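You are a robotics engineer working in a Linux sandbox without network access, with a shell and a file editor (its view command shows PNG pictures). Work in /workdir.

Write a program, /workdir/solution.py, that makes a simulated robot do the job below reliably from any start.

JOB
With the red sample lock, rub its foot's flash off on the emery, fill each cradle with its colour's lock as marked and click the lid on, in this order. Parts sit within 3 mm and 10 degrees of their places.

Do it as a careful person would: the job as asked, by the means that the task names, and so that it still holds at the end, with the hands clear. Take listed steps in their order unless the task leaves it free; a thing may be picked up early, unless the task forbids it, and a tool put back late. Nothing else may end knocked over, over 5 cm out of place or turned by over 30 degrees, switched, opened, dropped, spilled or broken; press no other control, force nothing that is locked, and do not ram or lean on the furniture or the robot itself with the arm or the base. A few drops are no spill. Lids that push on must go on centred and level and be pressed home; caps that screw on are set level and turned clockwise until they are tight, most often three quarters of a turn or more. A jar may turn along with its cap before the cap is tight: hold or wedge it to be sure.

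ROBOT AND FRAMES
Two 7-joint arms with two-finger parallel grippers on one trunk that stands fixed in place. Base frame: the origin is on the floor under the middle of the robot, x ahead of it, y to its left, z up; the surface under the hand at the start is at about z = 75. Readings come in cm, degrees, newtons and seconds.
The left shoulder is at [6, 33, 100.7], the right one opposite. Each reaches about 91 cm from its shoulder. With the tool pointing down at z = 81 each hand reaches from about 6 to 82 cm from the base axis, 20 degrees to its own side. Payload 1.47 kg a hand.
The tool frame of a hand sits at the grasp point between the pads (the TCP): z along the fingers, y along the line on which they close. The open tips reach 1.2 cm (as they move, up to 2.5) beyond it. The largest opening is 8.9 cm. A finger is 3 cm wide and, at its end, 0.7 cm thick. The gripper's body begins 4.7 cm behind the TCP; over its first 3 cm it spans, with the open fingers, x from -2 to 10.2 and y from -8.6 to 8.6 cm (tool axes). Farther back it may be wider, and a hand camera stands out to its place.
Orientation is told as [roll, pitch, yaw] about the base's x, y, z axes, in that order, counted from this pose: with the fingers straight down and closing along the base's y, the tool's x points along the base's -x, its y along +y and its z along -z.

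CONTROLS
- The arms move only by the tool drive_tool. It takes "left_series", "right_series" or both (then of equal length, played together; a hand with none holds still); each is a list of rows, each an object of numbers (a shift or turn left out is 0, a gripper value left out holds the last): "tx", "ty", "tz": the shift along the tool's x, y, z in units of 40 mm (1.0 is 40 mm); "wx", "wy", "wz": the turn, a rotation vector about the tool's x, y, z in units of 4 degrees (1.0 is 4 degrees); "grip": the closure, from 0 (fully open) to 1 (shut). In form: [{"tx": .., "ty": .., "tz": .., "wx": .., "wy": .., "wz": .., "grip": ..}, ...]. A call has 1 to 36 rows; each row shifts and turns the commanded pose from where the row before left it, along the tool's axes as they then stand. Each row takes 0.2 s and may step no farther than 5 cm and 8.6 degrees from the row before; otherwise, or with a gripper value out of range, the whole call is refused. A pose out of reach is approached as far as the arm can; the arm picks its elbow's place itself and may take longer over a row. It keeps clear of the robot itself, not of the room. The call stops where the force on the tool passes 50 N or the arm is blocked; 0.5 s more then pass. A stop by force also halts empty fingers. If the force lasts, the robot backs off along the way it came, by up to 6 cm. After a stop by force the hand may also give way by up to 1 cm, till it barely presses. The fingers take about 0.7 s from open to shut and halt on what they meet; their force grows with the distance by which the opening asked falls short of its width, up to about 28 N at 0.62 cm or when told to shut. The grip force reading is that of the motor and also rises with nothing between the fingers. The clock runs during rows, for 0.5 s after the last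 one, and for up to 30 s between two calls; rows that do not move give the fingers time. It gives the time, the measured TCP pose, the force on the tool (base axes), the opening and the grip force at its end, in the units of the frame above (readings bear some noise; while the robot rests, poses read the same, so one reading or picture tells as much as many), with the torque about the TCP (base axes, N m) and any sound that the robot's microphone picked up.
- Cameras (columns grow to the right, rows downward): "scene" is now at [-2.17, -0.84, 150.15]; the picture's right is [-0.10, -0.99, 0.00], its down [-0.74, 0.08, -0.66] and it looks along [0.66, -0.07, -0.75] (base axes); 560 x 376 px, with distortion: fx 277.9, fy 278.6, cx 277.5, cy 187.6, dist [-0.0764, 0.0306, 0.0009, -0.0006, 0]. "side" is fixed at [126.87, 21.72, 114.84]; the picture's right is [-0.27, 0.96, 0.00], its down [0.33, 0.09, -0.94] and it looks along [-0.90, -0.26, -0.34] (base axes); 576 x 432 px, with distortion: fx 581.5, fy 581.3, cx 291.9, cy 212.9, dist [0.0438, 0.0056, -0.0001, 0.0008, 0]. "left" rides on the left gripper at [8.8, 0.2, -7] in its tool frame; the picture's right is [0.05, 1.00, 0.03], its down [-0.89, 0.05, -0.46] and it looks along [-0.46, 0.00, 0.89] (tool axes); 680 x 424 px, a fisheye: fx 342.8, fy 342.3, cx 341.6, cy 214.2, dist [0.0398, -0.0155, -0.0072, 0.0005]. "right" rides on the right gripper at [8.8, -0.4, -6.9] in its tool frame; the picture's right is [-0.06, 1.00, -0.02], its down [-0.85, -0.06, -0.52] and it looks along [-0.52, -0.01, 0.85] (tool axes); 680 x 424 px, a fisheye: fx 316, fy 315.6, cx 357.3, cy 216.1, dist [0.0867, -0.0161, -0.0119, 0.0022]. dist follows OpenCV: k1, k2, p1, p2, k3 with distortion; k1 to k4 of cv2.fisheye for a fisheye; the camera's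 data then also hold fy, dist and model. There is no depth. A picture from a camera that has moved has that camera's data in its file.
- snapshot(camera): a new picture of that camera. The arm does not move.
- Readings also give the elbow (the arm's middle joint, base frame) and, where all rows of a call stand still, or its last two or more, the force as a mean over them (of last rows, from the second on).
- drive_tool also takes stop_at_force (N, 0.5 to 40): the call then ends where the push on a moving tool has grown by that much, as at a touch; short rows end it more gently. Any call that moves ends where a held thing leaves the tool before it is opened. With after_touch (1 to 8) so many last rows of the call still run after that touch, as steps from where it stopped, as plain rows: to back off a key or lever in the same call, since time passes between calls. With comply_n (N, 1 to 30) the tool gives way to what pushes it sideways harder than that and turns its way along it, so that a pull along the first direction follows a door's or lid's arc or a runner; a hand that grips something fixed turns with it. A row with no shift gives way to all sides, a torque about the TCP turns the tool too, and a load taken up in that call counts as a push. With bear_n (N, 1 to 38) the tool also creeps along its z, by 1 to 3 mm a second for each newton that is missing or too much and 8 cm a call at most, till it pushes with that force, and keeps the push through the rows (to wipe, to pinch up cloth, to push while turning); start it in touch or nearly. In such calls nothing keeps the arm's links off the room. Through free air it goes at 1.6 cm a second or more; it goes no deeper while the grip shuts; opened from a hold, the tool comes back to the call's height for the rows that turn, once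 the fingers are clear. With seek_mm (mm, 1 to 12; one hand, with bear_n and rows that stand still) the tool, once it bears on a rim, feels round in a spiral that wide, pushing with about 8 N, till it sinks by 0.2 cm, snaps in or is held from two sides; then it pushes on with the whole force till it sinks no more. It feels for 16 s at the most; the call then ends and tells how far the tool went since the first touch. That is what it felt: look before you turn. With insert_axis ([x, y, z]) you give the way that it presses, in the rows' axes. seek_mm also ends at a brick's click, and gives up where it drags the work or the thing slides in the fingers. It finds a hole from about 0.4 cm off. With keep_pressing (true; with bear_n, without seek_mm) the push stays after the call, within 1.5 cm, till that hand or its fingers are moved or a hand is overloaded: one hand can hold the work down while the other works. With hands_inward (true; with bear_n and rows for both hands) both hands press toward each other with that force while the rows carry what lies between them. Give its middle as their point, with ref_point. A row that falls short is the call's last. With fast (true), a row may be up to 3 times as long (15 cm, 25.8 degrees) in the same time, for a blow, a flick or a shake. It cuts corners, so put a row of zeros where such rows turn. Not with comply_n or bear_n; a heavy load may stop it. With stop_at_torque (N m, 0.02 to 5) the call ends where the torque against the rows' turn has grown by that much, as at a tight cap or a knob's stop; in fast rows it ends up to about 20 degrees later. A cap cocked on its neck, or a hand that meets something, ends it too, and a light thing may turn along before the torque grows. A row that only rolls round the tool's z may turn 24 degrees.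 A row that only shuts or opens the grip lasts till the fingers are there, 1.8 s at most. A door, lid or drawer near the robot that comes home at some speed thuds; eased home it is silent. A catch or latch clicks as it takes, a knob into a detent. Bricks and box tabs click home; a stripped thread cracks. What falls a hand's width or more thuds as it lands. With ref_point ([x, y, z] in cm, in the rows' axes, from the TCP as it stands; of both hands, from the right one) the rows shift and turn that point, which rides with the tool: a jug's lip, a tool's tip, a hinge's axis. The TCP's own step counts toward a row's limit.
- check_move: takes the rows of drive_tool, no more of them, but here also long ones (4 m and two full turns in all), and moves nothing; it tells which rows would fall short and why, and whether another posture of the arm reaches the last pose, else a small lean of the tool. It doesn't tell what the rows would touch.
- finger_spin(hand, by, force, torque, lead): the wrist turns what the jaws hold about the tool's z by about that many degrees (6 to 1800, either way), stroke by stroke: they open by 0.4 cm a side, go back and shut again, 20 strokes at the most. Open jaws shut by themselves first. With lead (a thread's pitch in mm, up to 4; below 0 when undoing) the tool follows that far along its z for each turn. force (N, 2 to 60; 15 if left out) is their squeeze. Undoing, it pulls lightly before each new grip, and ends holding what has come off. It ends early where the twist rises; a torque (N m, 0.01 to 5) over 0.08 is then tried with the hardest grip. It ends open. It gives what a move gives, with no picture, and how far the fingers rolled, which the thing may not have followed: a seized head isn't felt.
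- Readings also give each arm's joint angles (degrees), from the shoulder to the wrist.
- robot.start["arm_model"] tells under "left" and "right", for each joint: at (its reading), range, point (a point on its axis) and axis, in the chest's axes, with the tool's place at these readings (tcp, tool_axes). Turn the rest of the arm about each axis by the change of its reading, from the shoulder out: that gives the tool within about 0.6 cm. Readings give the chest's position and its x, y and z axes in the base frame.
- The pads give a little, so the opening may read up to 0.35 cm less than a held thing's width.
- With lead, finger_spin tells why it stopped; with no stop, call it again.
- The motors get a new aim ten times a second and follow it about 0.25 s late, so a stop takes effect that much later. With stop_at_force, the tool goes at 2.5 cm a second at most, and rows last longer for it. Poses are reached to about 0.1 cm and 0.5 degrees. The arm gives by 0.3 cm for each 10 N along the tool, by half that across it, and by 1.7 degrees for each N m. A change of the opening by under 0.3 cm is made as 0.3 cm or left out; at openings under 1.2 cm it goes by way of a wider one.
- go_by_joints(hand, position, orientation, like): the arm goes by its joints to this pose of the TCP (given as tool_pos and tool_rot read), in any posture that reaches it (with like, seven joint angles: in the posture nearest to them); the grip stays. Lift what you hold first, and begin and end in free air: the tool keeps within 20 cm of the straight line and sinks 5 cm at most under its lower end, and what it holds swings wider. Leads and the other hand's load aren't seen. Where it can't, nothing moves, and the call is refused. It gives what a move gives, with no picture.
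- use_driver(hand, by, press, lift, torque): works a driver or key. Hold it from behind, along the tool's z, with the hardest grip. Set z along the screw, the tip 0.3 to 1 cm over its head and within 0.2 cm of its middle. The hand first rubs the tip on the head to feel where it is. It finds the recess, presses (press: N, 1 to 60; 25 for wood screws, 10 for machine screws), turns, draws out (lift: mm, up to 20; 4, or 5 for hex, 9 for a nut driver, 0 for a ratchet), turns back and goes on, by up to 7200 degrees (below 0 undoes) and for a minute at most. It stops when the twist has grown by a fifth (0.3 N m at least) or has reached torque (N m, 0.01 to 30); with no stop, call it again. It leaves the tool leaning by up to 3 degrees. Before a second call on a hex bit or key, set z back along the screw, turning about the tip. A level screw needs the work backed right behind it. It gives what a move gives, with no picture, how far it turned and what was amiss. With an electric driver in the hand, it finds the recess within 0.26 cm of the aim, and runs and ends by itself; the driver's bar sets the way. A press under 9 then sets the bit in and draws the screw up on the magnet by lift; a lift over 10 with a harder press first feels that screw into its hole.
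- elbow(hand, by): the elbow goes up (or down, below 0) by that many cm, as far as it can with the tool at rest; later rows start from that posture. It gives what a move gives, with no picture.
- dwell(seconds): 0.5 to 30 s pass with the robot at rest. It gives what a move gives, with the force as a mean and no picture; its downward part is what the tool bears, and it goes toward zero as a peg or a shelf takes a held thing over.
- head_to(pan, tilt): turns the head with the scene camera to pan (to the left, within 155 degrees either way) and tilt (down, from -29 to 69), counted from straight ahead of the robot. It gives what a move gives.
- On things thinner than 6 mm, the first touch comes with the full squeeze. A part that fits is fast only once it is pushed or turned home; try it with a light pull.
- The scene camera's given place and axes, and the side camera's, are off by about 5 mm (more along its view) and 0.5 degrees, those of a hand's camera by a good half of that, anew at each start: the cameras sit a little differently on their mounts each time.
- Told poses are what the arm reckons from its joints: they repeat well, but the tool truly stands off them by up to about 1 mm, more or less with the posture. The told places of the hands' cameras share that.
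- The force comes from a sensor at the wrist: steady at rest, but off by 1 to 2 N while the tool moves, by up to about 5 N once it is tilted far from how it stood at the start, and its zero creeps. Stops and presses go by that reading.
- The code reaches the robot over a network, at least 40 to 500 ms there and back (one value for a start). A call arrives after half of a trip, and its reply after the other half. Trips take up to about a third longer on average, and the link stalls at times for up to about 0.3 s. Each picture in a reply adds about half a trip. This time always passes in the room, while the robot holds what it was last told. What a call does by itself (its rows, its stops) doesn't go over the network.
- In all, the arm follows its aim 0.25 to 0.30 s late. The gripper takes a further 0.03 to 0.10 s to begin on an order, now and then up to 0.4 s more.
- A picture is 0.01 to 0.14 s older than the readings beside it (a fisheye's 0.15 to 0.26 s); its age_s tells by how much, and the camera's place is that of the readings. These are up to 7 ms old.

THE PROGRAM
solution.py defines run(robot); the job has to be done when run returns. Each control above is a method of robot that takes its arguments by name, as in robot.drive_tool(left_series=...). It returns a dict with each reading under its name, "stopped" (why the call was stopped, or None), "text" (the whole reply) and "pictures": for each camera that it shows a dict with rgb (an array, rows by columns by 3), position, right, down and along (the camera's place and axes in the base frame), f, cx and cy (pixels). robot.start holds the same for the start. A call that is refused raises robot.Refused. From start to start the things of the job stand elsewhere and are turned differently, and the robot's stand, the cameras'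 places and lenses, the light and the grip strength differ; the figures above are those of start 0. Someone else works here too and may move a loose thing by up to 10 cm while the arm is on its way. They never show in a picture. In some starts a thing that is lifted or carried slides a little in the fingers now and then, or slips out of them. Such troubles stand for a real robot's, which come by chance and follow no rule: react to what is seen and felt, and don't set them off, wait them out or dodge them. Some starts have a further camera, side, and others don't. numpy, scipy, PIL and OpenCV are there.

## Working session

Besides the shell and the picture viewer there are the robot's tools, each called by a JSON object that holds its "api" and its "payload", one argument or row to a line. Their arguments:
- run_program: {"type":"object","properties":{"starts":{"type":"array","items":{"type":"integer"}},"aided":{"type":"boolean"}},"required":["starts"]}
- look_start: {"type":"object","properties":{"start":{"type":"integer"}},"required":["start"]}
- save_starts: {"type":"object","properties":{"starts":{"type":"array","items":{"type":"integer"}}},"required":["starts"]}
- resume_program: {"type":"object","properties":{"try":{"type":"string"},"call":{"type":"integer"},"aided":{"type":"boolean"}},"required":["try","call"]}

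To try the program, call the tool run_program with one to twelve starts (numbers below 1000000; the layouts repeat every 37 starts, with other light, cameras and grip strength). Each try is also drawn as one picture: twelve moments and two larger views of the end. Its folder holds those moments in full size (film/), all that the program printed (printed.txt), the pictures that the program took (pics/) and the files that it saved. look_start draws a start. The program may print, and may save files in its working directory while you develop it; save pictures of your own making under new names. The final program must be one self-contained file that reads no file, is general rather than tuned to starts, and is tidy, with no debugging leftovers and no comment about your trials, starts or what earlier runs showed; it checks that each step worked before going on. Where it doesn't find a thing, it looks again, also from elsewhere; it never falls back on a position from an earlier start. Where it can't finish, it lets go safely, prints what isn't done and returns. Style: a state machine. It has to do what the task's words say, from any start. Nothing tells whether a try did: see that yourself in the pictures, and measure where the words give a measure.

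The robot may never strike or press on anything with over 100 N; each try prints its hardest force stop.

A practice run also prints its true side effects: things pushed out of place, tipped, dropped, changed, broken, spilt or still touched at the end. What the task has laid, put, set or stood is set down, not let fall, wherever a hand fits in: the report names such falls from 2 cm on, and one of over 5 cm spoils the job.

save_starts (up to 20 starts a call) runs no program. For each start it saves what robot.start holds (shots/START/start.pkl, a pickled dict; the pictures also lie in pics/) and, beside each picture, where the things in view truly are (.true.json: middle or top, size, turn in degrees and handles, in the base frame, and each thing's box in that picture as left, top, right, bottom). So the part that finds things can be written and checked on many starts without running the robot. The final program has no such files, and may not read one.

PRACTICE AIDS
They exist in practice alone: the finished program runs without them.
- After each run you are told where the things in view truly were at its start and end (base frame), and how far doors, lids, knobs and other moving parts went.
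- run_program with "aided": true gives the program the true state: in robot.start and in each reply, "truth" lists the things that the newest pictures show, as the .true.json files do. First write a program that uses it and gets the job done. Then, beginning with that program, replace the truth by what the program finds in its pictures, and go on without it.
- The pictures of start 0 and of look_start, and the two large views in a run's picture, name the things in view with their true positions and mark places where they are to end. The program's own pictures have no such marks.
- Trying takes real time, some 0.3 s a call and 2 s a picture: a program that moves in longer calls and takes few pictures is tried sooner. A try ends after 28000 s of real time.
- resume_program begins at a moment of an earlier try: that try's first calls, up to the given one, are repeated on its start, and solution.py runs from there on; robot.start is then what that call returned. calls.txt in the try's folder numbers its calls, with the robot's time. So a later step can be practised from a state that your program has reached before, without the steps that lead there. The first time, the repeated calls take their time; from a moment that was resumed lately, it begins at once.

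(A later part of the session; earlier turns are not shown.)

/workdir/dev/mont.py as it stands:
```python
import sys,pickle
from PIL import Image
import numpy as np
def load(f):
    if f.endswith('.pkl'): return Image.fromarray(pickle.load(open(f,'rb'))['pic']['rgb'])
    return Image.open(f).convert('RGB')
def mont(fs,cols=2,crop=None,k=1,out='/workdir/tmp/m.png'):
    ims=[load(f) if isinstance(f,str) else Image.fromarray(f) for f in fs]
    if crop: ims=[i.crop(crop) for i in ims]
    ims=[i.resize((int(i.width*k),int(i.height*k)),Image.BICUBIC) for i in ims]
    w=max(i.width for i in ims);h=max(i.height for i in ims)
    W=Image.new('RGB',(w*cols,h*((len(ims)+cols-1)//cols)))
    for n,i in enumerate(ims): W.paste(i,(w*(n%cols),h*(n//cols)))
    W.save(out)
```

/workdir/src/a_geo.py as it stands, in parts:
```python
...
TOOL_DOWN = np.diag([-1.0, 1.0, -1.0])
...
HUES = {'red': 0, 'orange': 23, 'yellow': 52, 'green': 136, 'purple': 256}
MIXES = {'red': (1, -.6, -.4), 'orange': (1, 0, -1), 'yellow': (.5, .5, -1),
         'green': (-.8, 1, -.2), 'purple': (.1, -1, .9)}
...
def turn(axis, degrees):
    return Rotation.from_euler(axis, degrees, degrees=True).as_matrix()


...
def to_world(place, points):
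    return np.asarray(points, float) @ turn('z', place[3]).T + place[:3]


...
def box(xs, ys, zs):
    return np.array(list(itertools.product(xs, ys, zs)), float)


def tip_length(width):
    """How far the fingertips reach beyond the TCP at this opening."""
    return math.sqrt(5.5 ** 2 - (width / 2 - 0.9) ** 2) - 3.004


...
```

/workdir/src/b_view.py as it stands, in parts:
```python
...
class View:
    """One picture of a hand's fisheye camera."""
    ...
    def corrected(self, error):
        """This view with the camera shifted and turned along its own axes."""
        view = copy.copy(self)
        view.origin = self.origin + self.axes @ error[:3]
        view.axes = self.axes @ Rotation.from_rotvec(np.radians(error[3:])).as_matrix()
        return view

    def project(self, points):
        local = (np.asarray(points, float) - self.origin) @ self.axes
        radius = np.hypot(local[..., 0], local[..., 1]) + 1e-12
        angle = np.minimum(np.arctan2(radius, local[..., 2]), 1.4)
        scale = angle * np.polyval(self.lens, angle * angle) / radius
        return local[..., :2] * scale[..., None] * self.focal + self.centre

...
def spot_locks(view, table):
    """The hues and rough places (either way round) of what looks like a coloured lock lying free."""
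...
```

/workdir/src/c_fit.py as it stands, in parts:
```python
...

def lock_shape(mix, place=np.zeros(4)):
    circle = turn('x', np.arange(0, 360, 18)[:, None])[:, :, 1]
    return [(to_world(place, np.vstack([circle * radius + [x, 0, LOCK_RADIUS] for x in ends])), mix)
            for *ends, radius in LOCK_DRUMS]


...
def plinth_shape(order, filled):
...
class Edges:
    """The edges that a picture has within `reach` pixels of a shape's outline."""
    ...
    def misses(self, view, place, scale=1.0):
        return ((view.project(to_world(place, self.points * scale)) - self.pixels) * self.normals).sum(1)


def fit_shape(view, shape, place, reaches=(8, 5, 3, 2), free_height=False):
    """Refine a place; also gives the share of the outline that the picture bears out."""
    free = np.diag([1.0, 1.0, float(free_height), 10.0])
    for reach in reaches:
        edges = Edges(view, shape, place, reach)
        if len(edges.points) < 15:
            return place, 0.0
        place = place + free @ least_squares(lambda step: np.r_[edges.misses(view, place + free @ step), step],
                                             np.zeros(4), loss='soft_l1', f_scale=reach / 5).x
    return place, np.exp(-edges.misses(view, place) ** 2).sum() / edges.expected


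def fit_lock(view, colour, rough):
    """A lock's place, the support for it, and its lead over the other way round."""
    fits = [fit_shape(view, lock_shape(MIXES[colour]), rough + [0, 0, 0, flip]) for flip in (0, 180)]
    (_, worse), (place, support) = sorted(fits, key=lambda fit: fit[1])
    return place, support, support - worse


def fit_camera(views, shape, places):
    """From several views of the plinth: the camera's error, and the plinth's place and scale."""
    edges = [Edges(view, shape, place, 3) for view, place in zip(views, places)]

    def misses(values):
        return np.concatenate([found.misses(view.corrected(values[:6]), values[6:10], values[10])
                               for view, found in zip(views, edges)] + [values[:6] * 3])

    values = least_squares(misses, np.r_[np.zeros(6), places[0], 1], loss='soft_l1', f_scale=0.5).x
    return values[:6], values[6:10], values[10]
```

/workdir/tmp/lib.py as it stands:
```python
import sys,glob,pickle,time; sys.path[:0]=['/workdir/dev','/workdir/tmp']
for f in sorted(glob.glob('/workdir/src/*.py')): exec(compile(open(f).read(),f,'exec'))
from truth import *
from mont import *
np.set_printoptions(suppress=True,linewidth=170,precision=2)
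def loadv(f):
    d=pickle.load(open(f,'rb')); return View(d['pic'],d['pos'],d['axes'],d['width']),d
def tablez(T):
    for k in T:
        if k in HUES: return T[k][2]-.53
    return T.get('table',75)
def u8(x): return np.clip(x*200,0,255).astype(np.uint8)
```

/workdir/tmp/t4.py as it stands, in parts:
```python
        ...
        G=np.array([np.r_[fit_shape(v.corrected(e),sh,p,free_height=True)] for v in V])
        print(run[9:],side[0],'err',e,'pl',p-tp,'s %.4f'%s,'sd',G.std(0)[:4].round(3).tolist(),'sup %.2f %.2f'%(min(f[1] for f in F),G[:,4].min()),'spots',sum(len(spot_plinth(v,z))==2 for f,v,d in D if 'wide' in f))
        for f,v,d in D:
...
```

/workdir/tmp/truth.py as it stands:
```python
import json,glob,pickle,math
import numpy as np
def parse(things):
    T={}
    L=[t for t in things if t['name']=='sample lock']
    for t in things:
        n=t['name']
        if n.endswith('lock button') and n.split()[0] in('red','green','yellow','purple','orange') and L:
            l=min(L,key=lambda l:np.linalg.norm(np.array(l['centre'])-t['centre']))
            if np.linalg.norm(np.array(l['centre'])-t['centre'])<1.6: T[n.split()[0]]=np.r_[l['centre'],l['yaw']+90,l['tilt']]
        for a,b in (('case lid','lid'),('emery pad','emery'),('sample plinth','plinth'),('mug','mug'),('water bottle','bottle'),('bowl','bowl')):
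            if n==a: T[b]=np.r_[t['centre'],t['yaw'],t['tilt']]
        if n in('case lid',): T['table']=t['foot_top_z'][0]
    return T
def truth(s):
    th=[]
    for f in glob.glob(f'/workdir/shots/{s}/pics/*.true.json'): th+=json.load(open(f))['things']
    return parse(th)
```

View /workdir/tmp/m.png

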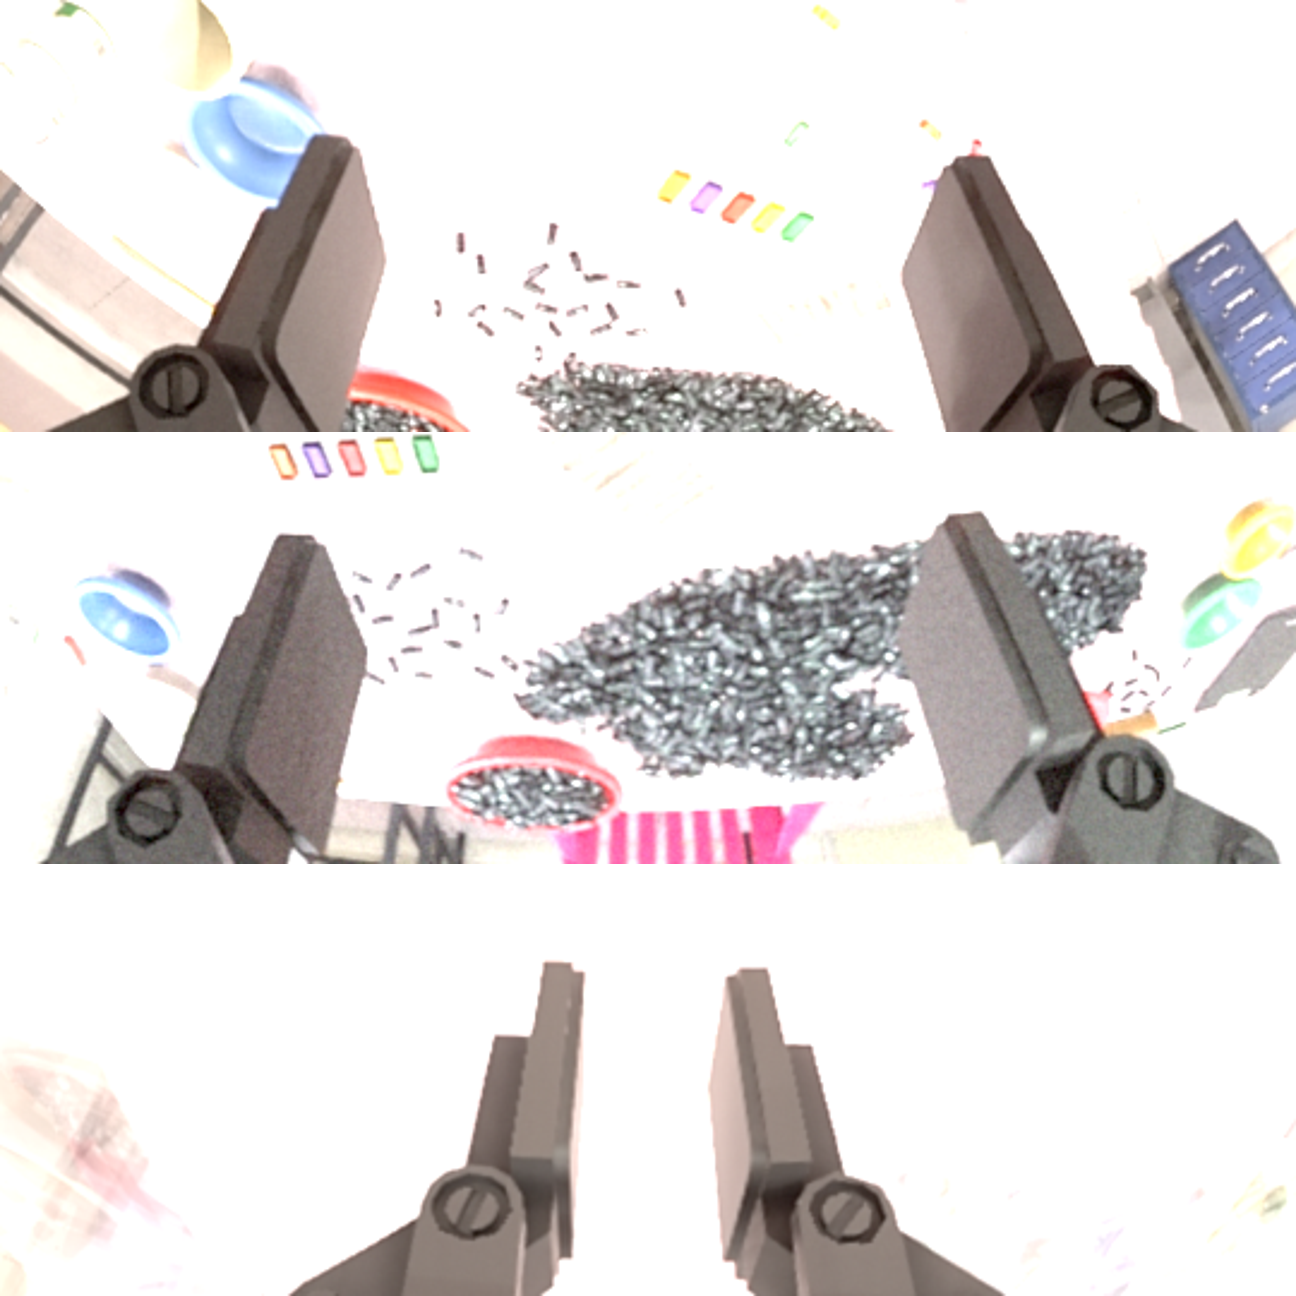

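```bash
cd /workdir && cat > tmp/t6.py <<'E'
exec(open('tmp/lib.py').read())
ORD=['green','yellow','red','purple','orange']; sh=plinth_shape(ORD,[]); Z4=np.zeros(4)
def intool(v):
    w=copy.copy(v); w.origin=v.tool_axes.T@(v.origin-v.tool_pos); w.axes=v.tool_axes.T@v.axes; w.open=np.ones_like(v.open); w.open[-5:]=0; return w
def fshape(g,w):
    t=tip_length(w); out=[]
    y0,xp,zp,y1,y2,zt,y3,zr=g
    for s in(-1,1):
        Y=lambda *a:s*(w/2+np.array(a))
        out+=[(box((-xp,xp),Y(y0,y1),(t-3.5,t+zp)),(-.4,)*3),(box((-1.45,1.45),Y(y1,y2),(t-3.5,t+zt)),(-.4,)*3),(box((-.7,.7),Y(y2,y3),(t-3.5,t+zr)),(-.4,)*3),(box((-1.6,1.6),Y(-.15,1.4),(t-6,t-3.2)),None)]
    return out
C=[]
for run in sorted(glob.glob('runs/01[56]_*')):
    fs=sorted(glob.glob(run+'/*.pkl')); D=[(f,*loadv(f)) for f in fs if 'cal' in f]; T={}
    for f,v,d in D[::-1]: T.update(d['truth'])
    z=tablez(T); S=pickle.load(open(f"shots/{run.split('start')[1]}/start.pkl",'rb'))
    for side in('left','right'):
        V=[v for f,v,d in D if d['side']==side]
        if not V: continue
        W=[d['width'] for f,v,d in D if d['side']==side]
        tp=np.r_[T['plinth'][:2],z,T['plinth'][3]]
        P=[fit_shape(v,sh,tp,(14,8,5,3,2),True)[0] for v in V]
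        v0=View(S['pictures'][side],np.array(S[side+'_tool_pos']),turn('xyz',S[side+'_tool_rot'])@TOOL_DOWN,8.89)
        C.append(dict(n=run[9:]+side[0],V=V,E=[Edges(v,sh,p,3) for v,p in zip(V,P)],tp=tp,F=[(intool(v0),S[side+'_width']),(intool(V[3]),W[3])],e=np.zeros(6),p=P[0]))
        for v in V: v.rgb=v.rgb.astype(np.float16)
        print(C[-1]['n'],set(W),S[side+'_width'],end='; ')
g=np.array([0,1.4,-.1,.2,.65,-.05,1.2,-1.5])
def bary(g,w,pts):
    # express each point in its box so that it follows the dimensions
    B=fshape(g,w); o=[]
    for p in pts:
        for k,(V,m) in enumerate(B):
            f=(p-V[0])/(V[-1]-V[0])
            if m and (f>-1e-6).all() and (f<1+1e-6).all() and (np.minimum(abs(f),abs(1-f))<1e-6).sum()>=2: o.append(np.r_[k,f]); break
        else: raise Exception(p)
    return np.array(o)
def fres(c,g,e):
    r=[]
    for (v,w),E,b in zip(c['F'],c['FE'],c['B']):
        B=np.array([V[[0,-1]] for V,m in fshape(g,w)])[b[:,0].astype(int)]; E.points=B[:,0]+(B[:,1]-B[:,0])*b[:,1:]; r.append(E.misses(v.corrected(e),Z4))
    return np.concatenate(r)
for it,reach in enumerate((16,12,8,5,3,3,2,2)):
    for c in C:
        c['FE']=[Edges(v.corrected(c['e']),fshape(g,w),Z4,reach) for v,w in c['F']]; c['B']=[bary(g,w,E.points) for (v,w),E in zip(c['F'],c['FE'])]
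        if it<4: c['e']=least_squares(lambda e:np.r_[fres(c,g,e),e[:3]*3,e[3:]*30],c['e'],loss='soft_l1',f_scale=reach/5).x
    if it>=4:
        def res(x):
            o=[]
            for k,c in enumerate(C):
                y=x[8+10*k:18+10*k]; o+=[fres(c,x[:8],y[:6]),y[:6]*3]+[.3*E.misses(v.corrected(y[:6]),y[6:])[::3] for v,E in zip(c['V'],c['E'])]
            return np.concatenate(o)
        x=least_squares(res,np.concatenate([g]+[np.r_[c['e'],c['p']] for c in C]),loss='soft_l1',f_scale=.5,max_nfev=6).x; g=x[:8]
        for k,c in enumerate(C): c['e'],c['p']=x[8+10*k:14+10*k],x[14+10*k:18+10*k]
        print('\n',g.round(3).tolist(),end='')
print()
for c in C:
    e=least_squares(lambda e:np.r_[fres(c,g,e),e[:3]*1,e[3:]*3],np.zeros(6),loss='soft_l1',f_scale=.5).x
    sd=[]
    for ee in(c['e'],e):
        P=np.array([least_squares(lambda p:E.misses(v.corrected(ee),p),c['p'],loss='soft_l1',f_scale=.5).x for v,E in zip(c['V'],c['E'])]); sd.append(P.std(0))
    print(c['n'],c['e'],'finger only',e-c['e'],'res %.2f'%np.median(abs(fres(c,g,e))),*sd,P.mean(0)-c['tp'])
print(np.mean([c['e'] for c in C],0),np.std([c['e'] for c in C],0))
E
time python3 tmp/t6.py
```

```text
start0l {2.17} 8.89; start0r {2.2} 8.89; start1l {2.21, 2.16} 8.88; start12l {2.15} 8.89; start12r {2.18} 8.89; start16l {2.16} 8.89; start18l {2.19} 8.88; start18r {2.16} 8.88; start22l {2.17} 8.89; start6l {2.15} 8.87; start8l {2.16, 2.2} 8.89; start8r {2.2, 2.16} 8.89; 
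 [-0.048, 1.492, -0.108, 0.218, 0.757, 0.006, 1.255, -1.409]
 [0.012, 1.455, -0.076, 0.215, 0.763, -0.01, 1.29, -1.408]
 [0.012, 1.455, -0.076, 0.215, 0.763, -0.01, 1.29, -1.408]
 [0.012, 1.455, -0.076, 0.215, 0.763, -0.01, 1.29, -1.408]
start0l [-0.09  0.16  0.02  0.11  0.04  0.32] finger only [ 0.09  0.34 -0.13  1.77 -0.39  0.13] res 0.58 [0.03 0.03 0.05 0.21] [0.07 0.12 0.09 0.51] [ 0.09 -0.02  0.14 -0.87]
start0r [-0.08  0.04  0.03  0.06  0.04  0.29] finger only [-0.09  0.06 -0.02  0.3   0.37  0.  ] res 0.39 [0.02 0.02 0.04 0.08] [0.02 0.02 0.03 0.06] [-0.03  0.04  0.   -0.19]
start1l [ 0.09  0.25  0.41  0.05 -0.02  0.88] finger only [ 0.04  0.24 -0.03  1.25 -0.16  0.2 ] res 0.57 [0.1  0.07 0.05 0.12] [0.12 0.11 0.09 0.42] [ 0.09 -0.02  0.13 -0.83]
start12l [ 0.14  0.09  0.51  0.08  0.04 -0.01] finger only [-0.19  0.3  -0.1   1.61  0.79 -0.4 ] res 0.83 [0.04 0.06 0.08 0.06] [0.17 0.16 0.17 0.29] [-0.12 -0.08  0.05  0.59]
start12r [-0.14 -0.2   0.35  0.04  0.01 -0.61] finger only [-0.    0.23 -0.1   1.3  -0.12 -0.16] res 0.52 [0.05 0.03 0.04 0.06] [0.16 0.1  0.12 0.25] [-0.    0.04  0.09  0.19]
start16l [ 0.42 -0.12  0.34  0.06 -0.03  0.1 ] finger only [ 0.1   0.17 -0.08  1.01 -0.48 -0.01] res 0.54 [0.03 0.02 0.04 0.09] [0.11 0.11 0.09 0.34] [ 0.02  0.11 -0.03  0.01]
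start18l [-0.5   0.19  0.18  0.08 -0.03 -0.44] finger only [ 0.07  0.31 -0.06  1.83 -0.33  0.02] res 0.36 [0.03 0.02 0.05 0.07] [0.13 0.17 0.14 0.36] [-0.02 -0.04  0.06  0.46]
start18r [-0.23  0.08 -0.48  0.11 -0.   -0.01] finger only [-0.05  0.04 -0.02  0.36  0.28  0.16] res 0.67 [0.03 0.03 0.06 0.06] [0.04 0.07 0.07 0.11] [-0.06 -0.05  0.03  0.39]
start22l [-0.19 -0.24  0.5   0.03  0.01 -0.02] finger only [-0.12  0.06 -0.02  0.34  0.53 -0.26] res 0.36 [0.04 0.04 0.05 0.08] [0.05 0.04 0.06 0.09] [0.05 0.03 0.03 0.07]
start6l [-0.18  0.09  0.12 -0.1  -0.44 -0.97] finger only [-0.21  0.01  0.09 -0.    0.94  0.25] res 0.55 [0.11 0.09 0.1  0.13] [0.08 0.07 0.05 0.15] [-0.06  0.02  0.01  0.75]
start8l [-0.11  0.18  0.05  0.06 -0.02 -0.06] finger only [ 0.06  0.18 -0.12  0.96 -0.32 -0.09] res 0.46 [0.01 0.02 0.03 0.08] [0.04 0.06 0.08 0.14] [0.13 0.13 0.12 0.57]
start8r [-0.02  0.18 -0.01  0.09  0.05  0.08] finger only [-0.17  0.13 -0.06  0.65  0.72 -0.15] res 0.30 [0.03 0.03 0.03 0.03] [0.07 0.05 0.06 0.12] [-0.    0.04  0.08  0.82]
[-0.07  0.06  0.17  0.06 -0.03 -0.04] [0.21 0.15 0.27 0.05 0.13 0.45]
real	0m23.724s
user	0m24.860s
sys	0m0.751s
```

```bash
cd /workdir && python3 - <<'E'
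s=open('src/c_fit.py').read()
s=s.replace('''def lock_shape''','''def solve(misses, values, tolerance):
    """Gauss-Newton steps that give little weight to misses beyond the tolerance."""
    for _ in range(5):
        now = misses(values)
        slopes = np.transpose([misses(values + step) - now for step in np.eye(len(values)) * 1e-4]) * 1e4
        weights = 1 / np.hypot(1, now / tolerance)
        values = values - np.linalg.lstsq(slopes * weights[:, None], now * weights, rcond=None)[0]
    return values


def lock_shape''',1)
s=s.replace("""least_squares(lambda step: np.r_[edges.misses(view, place + free @ step), step],
                                             np.zeros(4), loss='soft_l1', f_scale=reach / 5).x""","""solve(lambda step: np.r_[edges.misses(view, place + free @ step), step],
                                     np.zeros(4), reach / 3)""")
s=s.replace("least_squares(misses, np.r_[np.zeros(6), places[0], 1], loss='soft_l1', f_scale=0.5).x","solve(misses, np.r_[np.zeros(6), places[0], 1], 1.0)")
open('src/c_fit.py','w').write(s)
s=open('tmp/t6.py').read()
s=s.replace("least_squares(res,np.concatenate([g]+[np.r_[c['e'],c['p']] for c in C]),loss='soft_l1',f_scale=.5,max_nfev=6).x","solve(res,np.concatenate([g]+[np.r_[c['e'],c['p']] for c in C]),.7)")
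s=s.replace("least_squares(lambda e:np.r_[fres(c,g,e),e[:3]*1,e[3:]*3],np.zeros(6),loss='soft_l1',f_scale=.5).x","solve(lambda e:np.r_[fres(c,g,e)*.1,e[:3]*.3,e[3:]*1.5],c['e'],.7)")
s=s.replace("least_squares(lambda p:E.misses(v.corrected(ee),p),c['p'],loss='soft_l1',f_scale=.5).x","solve(lambda p:E.misses(v.corrected(ee),p),c['p'],.7)").replace("y[:6]*3","y[:6]*1")
s+='''
ims=[]
for c in (C[0],C[3],C[11]):
  for v,w in c['F']:
    v=v.corrected(c['e']); E=Edges(v,fshape(g,w),Z4,2); im=cv2.resize(u8(v.rgb.astype(np.float32)**.5),None,fx=4,fy=4,interpolation=cv2.INTER_CUBIC); P=v.project(E.points)
    for p in P: cv2.circle(im,tuple((p*4+2).astype(int).tolist()),1,(255,0,0),-1)
    for s in(-1,1): m=(P[E.points[:,1]*s>0].mean(0)*4).astype(int); ims.append(im[m[1]-170:m[1]+200,m[0]-160:m[0]+160])
mont(ims,cols=4)
'''
open('tmp/t6.py','w').write(s)
E
time python3 tmp/t6.py | tail -n +2
```

```text
 [0.004, 1.501, -0.096, 0.207, 0.723, -0.083, 1.378, -1.203]
 [0.009, 1.518, -0.084, 0.213, 0.729, -0.101, 1.397, -1.092]
 [0.01, 1.517, -0.084, 0.207, 0.729, -0.104, 1.398, -1.079]
 [0.01, 1.516, -0.087, 0.207, 0.728, -0.109, 1.397, -1.081]
start0l [-0.15  0.3  -0.03  0.57  0.24  0.3 ] finger only [ 0.06 -0.1   0.05 -0.51 -0.21  0.12] res 0.48 [0.02 0.02 0.05 0.19] [0.06 0.06 0.04 0.12] [-0.01 -0.02  0.01 -0.5 ]
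start0r [-0.15  0.19  0.    0.53  0.36  0.27] finger only [ 0.05 -0.1   0.04 -0.53 -0.28 -0.08] res 0.24 [0.01 0.02 0.03 0.05] [0.06 0.05 0.05 0.1 ] [-0.05  0.03 -0.01 -0.23]
start1l [ 0.02  0.18  0.4  -0.04  0.2   0.12] finger only [ 0.04  0.02  0.01  0.12 -0.19  0.01] res 0.48 [0.02 0.03 0.02 0.11] [0.02 0.03 0.03 0.14] [ 0.05 -0.01 -0.    0.18]
start12l [0.03 0.15 0.48 0.15 0.5  0.07] finger only [ 0.02 -0.03  0.02 -0.21 -0.18 -0.25] res 0.73 [0.05 0.06 0.1  0.09] [0.07 0.09 0.08 0.08] [-0.16 -0.08 -0.05  0.3 ]
start12r [-0.22 -0.14  0.34  0.18  0.36 -0.51] finger only [ 0.06 -0.03  0.01 -0.18 -0.29  0.01] res 0.34 [0.05 0.03 0.04 0.09] [0.05 0.04 0.04 0.08] [-0.    0.02  0.05  0.08]
start16l [ 0.41 -0.05  0.32  0.15 -0.    0.07] finger only [ 0.01 -0.03  0.03 -0.16  0.    0.1 ] res 0.32 [0.02 0.02 0.04 0.1 ] [0.04 0.04 0.04 0.08] [-0.01  0.11 -0.06  0.17]
start18l [-0.5   0.25  0.2   0.37 -0.   -0.32] finger only [ 0.01 -0.07  0.03 -0.31  0.    0.22] res 0.29 [0.04 0.02 0.05 0.1 ] [0.06 0.04 0.05 0.06] [-0.03 -0.05 -0.04  0.38]
start18r [-0.2   0.12 -0.5   0.22 -0.08  0.09] finger only [ 0.01 -0.04  0.03 -0.2  -0.01  0.07] res 0.47 [0.03 0.03 0.06 0.08] [0.05 0.04 0.06 0.06] [-0.07 -0.06  0.01  0.28]
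start22l [-0.26 -0.11  0.5   0.43  0.3  -0.16] finger only [ 0.04 -0.07  0.02 -0.41 -0.2  -0.  ] res 0.26 [0.03 0.04 0.05 0.09] [0.06 0.06 0.04 0.07] [ 0.05  0.02  0.04 -0.26]
start6l [-0.23  0.26  0.27  0.36 -0.13 -0.18] finger only [-0.03 -0.06  0.02 -0.33  0.17  0.01] res 0.22 [0.03 0.02 0.04 0.08] [0.05 0.04 0.04 0.06] [-0.05  0.02  0.    0.04]
start8l [-0.17  0.32 -0.06  0.54  0.21 -0.15] finger only [ 0.03 -0.1   0.05 -0.53 -0.12  0.01] res 0.37 [0.02 0.02 0.03 0.04] [0.03 0.05 0.03 0.07] [ 0.03  0.19 -0.01  0.63]
start8r [-0.06  0.33 -0.07  0.52  0.27  0.09] finger only [ 0.03 -0.09  0.05 -0.54 -0.19 -0.07] res 0.19 [0.01 0.03 0.02 0.04] [0.07 0.07 0.02 0.03] [-0.    0.03  0.02  0.5 ]
[-0.12  0.15  0.15  0.33  0.19 -0.03] [0.21 0.16 0.28 0.19 0.19 0.23]
real	0m36.580s
user	0m39.064s
sys	0m0.355s
```

View /workdir/tmp/m.png

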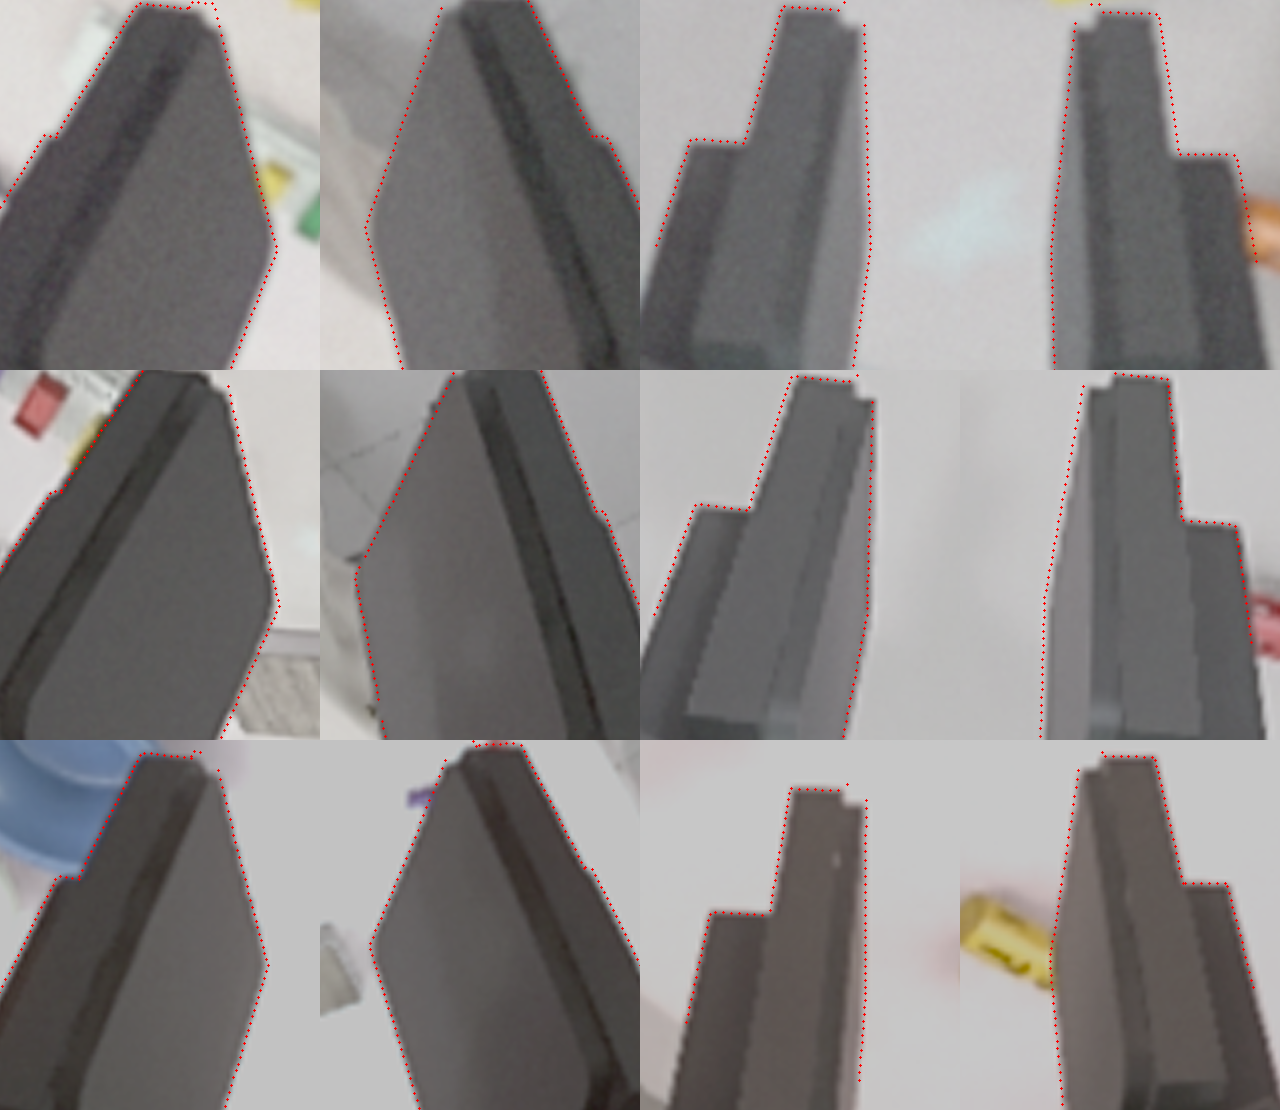

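```bash
cd /workdir && python3 - <<'E'
s=open('tmp/t6.py').read()
s=s[:s.index('ims=[]')]
s=s.replace("y0,xp,zp,y1,y2,zt,y3,zr=g","y0,xp,zp,y1,y2,zt,y3,zr,dt,xq=g; t+=dt*(w>8)").replace("(-1.45,1.45)","(-xq,xq)").replace("g=np.array([0,1.4,-.1,.2,.65,-.05,1.2,-1.5])","g=np.array([0,1.5,-.09,.2,.72,-.1,1.4,-1.08,0,1.5])")
s=s.replace("x[8+10*k:18+10*k]","x[10+10*k:20+10*k]").replace("x[:8]","x[:10]").replace("x[8+10*k:14+10*k],x[14+10*k:18+10*k]","x[10+10*k:16+10*k],x[16+10*k:20+10*k]")
s=s.replace("        for v in V: v.rgb","        a,b=C[-1]['F']; print((a[0].origin-b[0].origin).round(3).tolist(),end=''); b[0].origin,b[0].axes=a[0].origin,a[0].axes\n        for v in V: v.rgb").replace("[fres(c,x[:10],y[:6]),y[:6]*1]","[.4*fres(c,x[:10],y[:6]),y[:6]*1]").replace("        print(C[-1]['n'],set(W),S[side+'_width'],end='; ')\n","")
open('tmp/t6.py','w').write(s)
E
time python3 tmp/t6.py
```

```text
[0.028, 0.011, 0.003][-0.031, -0.002, 0.013][0.036, 0.022, 0.01][-0.026, -0.046, 0.015][-0.052, -0.024, -0.022][-0.008, 0.02, -0.0][0.008, 0.017, 0.055][0.012, 0.04, 0.035][-0.025, -0.033, -0.019][0.003, 0.03, -0.011][0.025, -0.036, -0.027][-0.015, -0.009, 0.013]
 [0.008, 1.469, -0.121, 0.189, 0.691, -0.236, 1.426, -1.059, 0.004, 1.588]
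 [0.003, 1.444, -0.156, 0.229, 0.689, -0.255, 1.429, -1.056, 0.022, 1.602]
 [0.003, 1.44, -0.159, 0.192, 0.688, -0.26, 1.429, -1.056, 0.027, 1.603]
 [0.001, 1.425, -0.173, 0.171, 0.689, -0.265, 1.431, -1.055, 0.032, 1.606]
start0l [-0.18  0.16 -0.05  0.05  0.32  0.26] finger only [ 0.04 -0.    0.   -0.04 -0.22 -0.05] res 0.28 [0.02 0.02 0.05 0.11] [0.03 0.02 0.04 0.11] [ 0.    0.01  0.06 -0.3 ]
start0r [-0.16  0.06 -0.02  0.07  0.4   0.28] finger only [ 0.06 -0.   -0.    0.01 -0.29 -0.04] res 0.27 [0.01 0.01 0.03 0.05] [0.02 0.02 0.04 0.07] [-0.04  0.03  0.02 -0.27]
start1l [ 0.01  0.13  0.37 -0.27  0.21  0.2 ] finger only [ 0.03  0.06 -0.01  0.3  -0.21 -0.08] res 0.36 [0.02 0.03 0.02 0.07] [0.03 0.03 0.04 0.13] [ 0.05 -0.01  0.04  0.19]
start12l [ 0.23  0.09  0.42 -0.11 -0.32  0.19] finger only [-0.08  0.02 -0.    0.16  0.36 -0.09] res 0.26 [0.03 0.03 0.07 0.1 ] [0.02 0.04 0.08 0.07] [-0.16 -0.09 -0.   -0.09]
start12r [-0.16 -0.25  0.32 -0.19  0.14 -0.48] finger only [ 0.05  0.05 -0.04  0.26 -0.23  0.12] res 0.27 [0.05 0.03 0.04 0.1 ] [0.06 0.04 0.04 0.06] [ 0.    0.02  0.07 -0.12]
start16l [ 0.37 -0.15  0.29 -0.21  0.13  0.04] finger only [ 0.02  0.04 -0.01  0.21 -0.1   0.03] res 0.32 [0.02 0.02 0.03 0.08] [0.03 0.02 0.03 0.08] [-0.01  0.11 -0.04  0.27]
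start18l [-0.51  0.14  0.15 -0.14  0.03 -0.32] finger only [ 0.01  0.02 -0.    0.17  0.    0.21] res 0.25 [0.02 0.01 0.04 0.04] [0.04 0.03 0.05 0.06] [-0.03 -0.05  0.02  0.4 ]
start18r [-0.31  0.04 -0.55 -0.18  0.31  0.02] finger only [ 0.06  0.02  0.01  0.2  -0.25  0.03] res 0.26 [0.02 0.02 0.06 0.05] [0.02 0.04 0.06 0.05] [-0.08 -0.05  0.06  0.45]
start22l [-0.22 -0.24  0.47 -0.05  0.16 -0.13] finger only [ 0.02  0.04 -0.02  0.09 -0.07  0.08] res 0.33 [0.03 0.04 0.05 0.07] [0.03 0.04 0.05 0.07] [ 0.06  0.02  0.08 -0.35]
start6l [-0.23  0.19  0.24  0.07 -0.14 -0.11] finger only [-0.03 -0.    0.01 -0.02  0.15  0.04] res 0.27 [0.03 0.02 0.04 0.05] [0.04 0.03 0.04 0.06] [-0.05  0.02  0.02 -0.07]
start8l [-0.09  0.2  -0.08  0.1  -0.08 -0.09] finger only [-0.01 -0.02  0.01 -0.1   0.1   0.1 ] res 0.31 [0.02 0.02 0.03 0.05] [0.02 0.03 0.03 0.07] [0.04 0.14 0.04 0.48]
start8r [-0.03  0.2  -0.09  0.06  0.14  0.15] finger only [ 0.   -0.    0.02 -0.03 -0.03 -0.06] res 0.22 [0.02 0.03 0.02 0.03] [0.02 0.03 0.02 0.03] [-0.    0.02  0.06  0.45]
[-0.11  0.05  0.12 -0.07  0.11 -0.  ] [0.23 0.16 0.28 0.13 0.2  0.23]
real	0m36.211s
user	0m38.773s
sys	0m0.225s
```

```bash
cd /workdir && cat > tmp/t7.py <<'E'
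exec(open('tmp/lib.py').read())
ims=[]
for run in sorted(glob.glob('runs/01[56]_*'))[:6]:
    for k in HUES:
        v,d=loadv(glob.glob(run+f'/*_{k}.pkl')[0]); t=d['truth'][k]
        L=min(spot_locks(v,t[2]-.53),key=lambda l:np.linalg.norm(l[1][:2]-t[:2])); q,su,le=fit_lock(v,k,L[1])
        E=Edges(v,lock_shape(MIXES[k]),q,2); c=v.project(q[:3]+[0,0,.5]).astype(int)-36
        im=cv2.resize(u8(v.rgb[c[1]:c[1]+72,c[0]:c[0]+72]),None,fx=3,fy=3,interpolation=cv2.INTER_CUBIC)
        for p,e in zip(v.project(to_world(q,E.points)),E.pixels):
            a=((p-c)*3+1.5).astype(int).clip(0,215); im[a[1],a[0]]=0; a=((e-c)*3+1.5).astype(int).clip(0,215); im[a[1],a[0]]=(0,255,255)
        cv2.putText(im,'%.2f %.2f'%(su,le),(2,12),0,.45,(0,0,0)); ims.append(im)
mont(ims[:20],cols=5,k=1.25)
E
python3 tmp/t7.py
```

```text
(no output)
```

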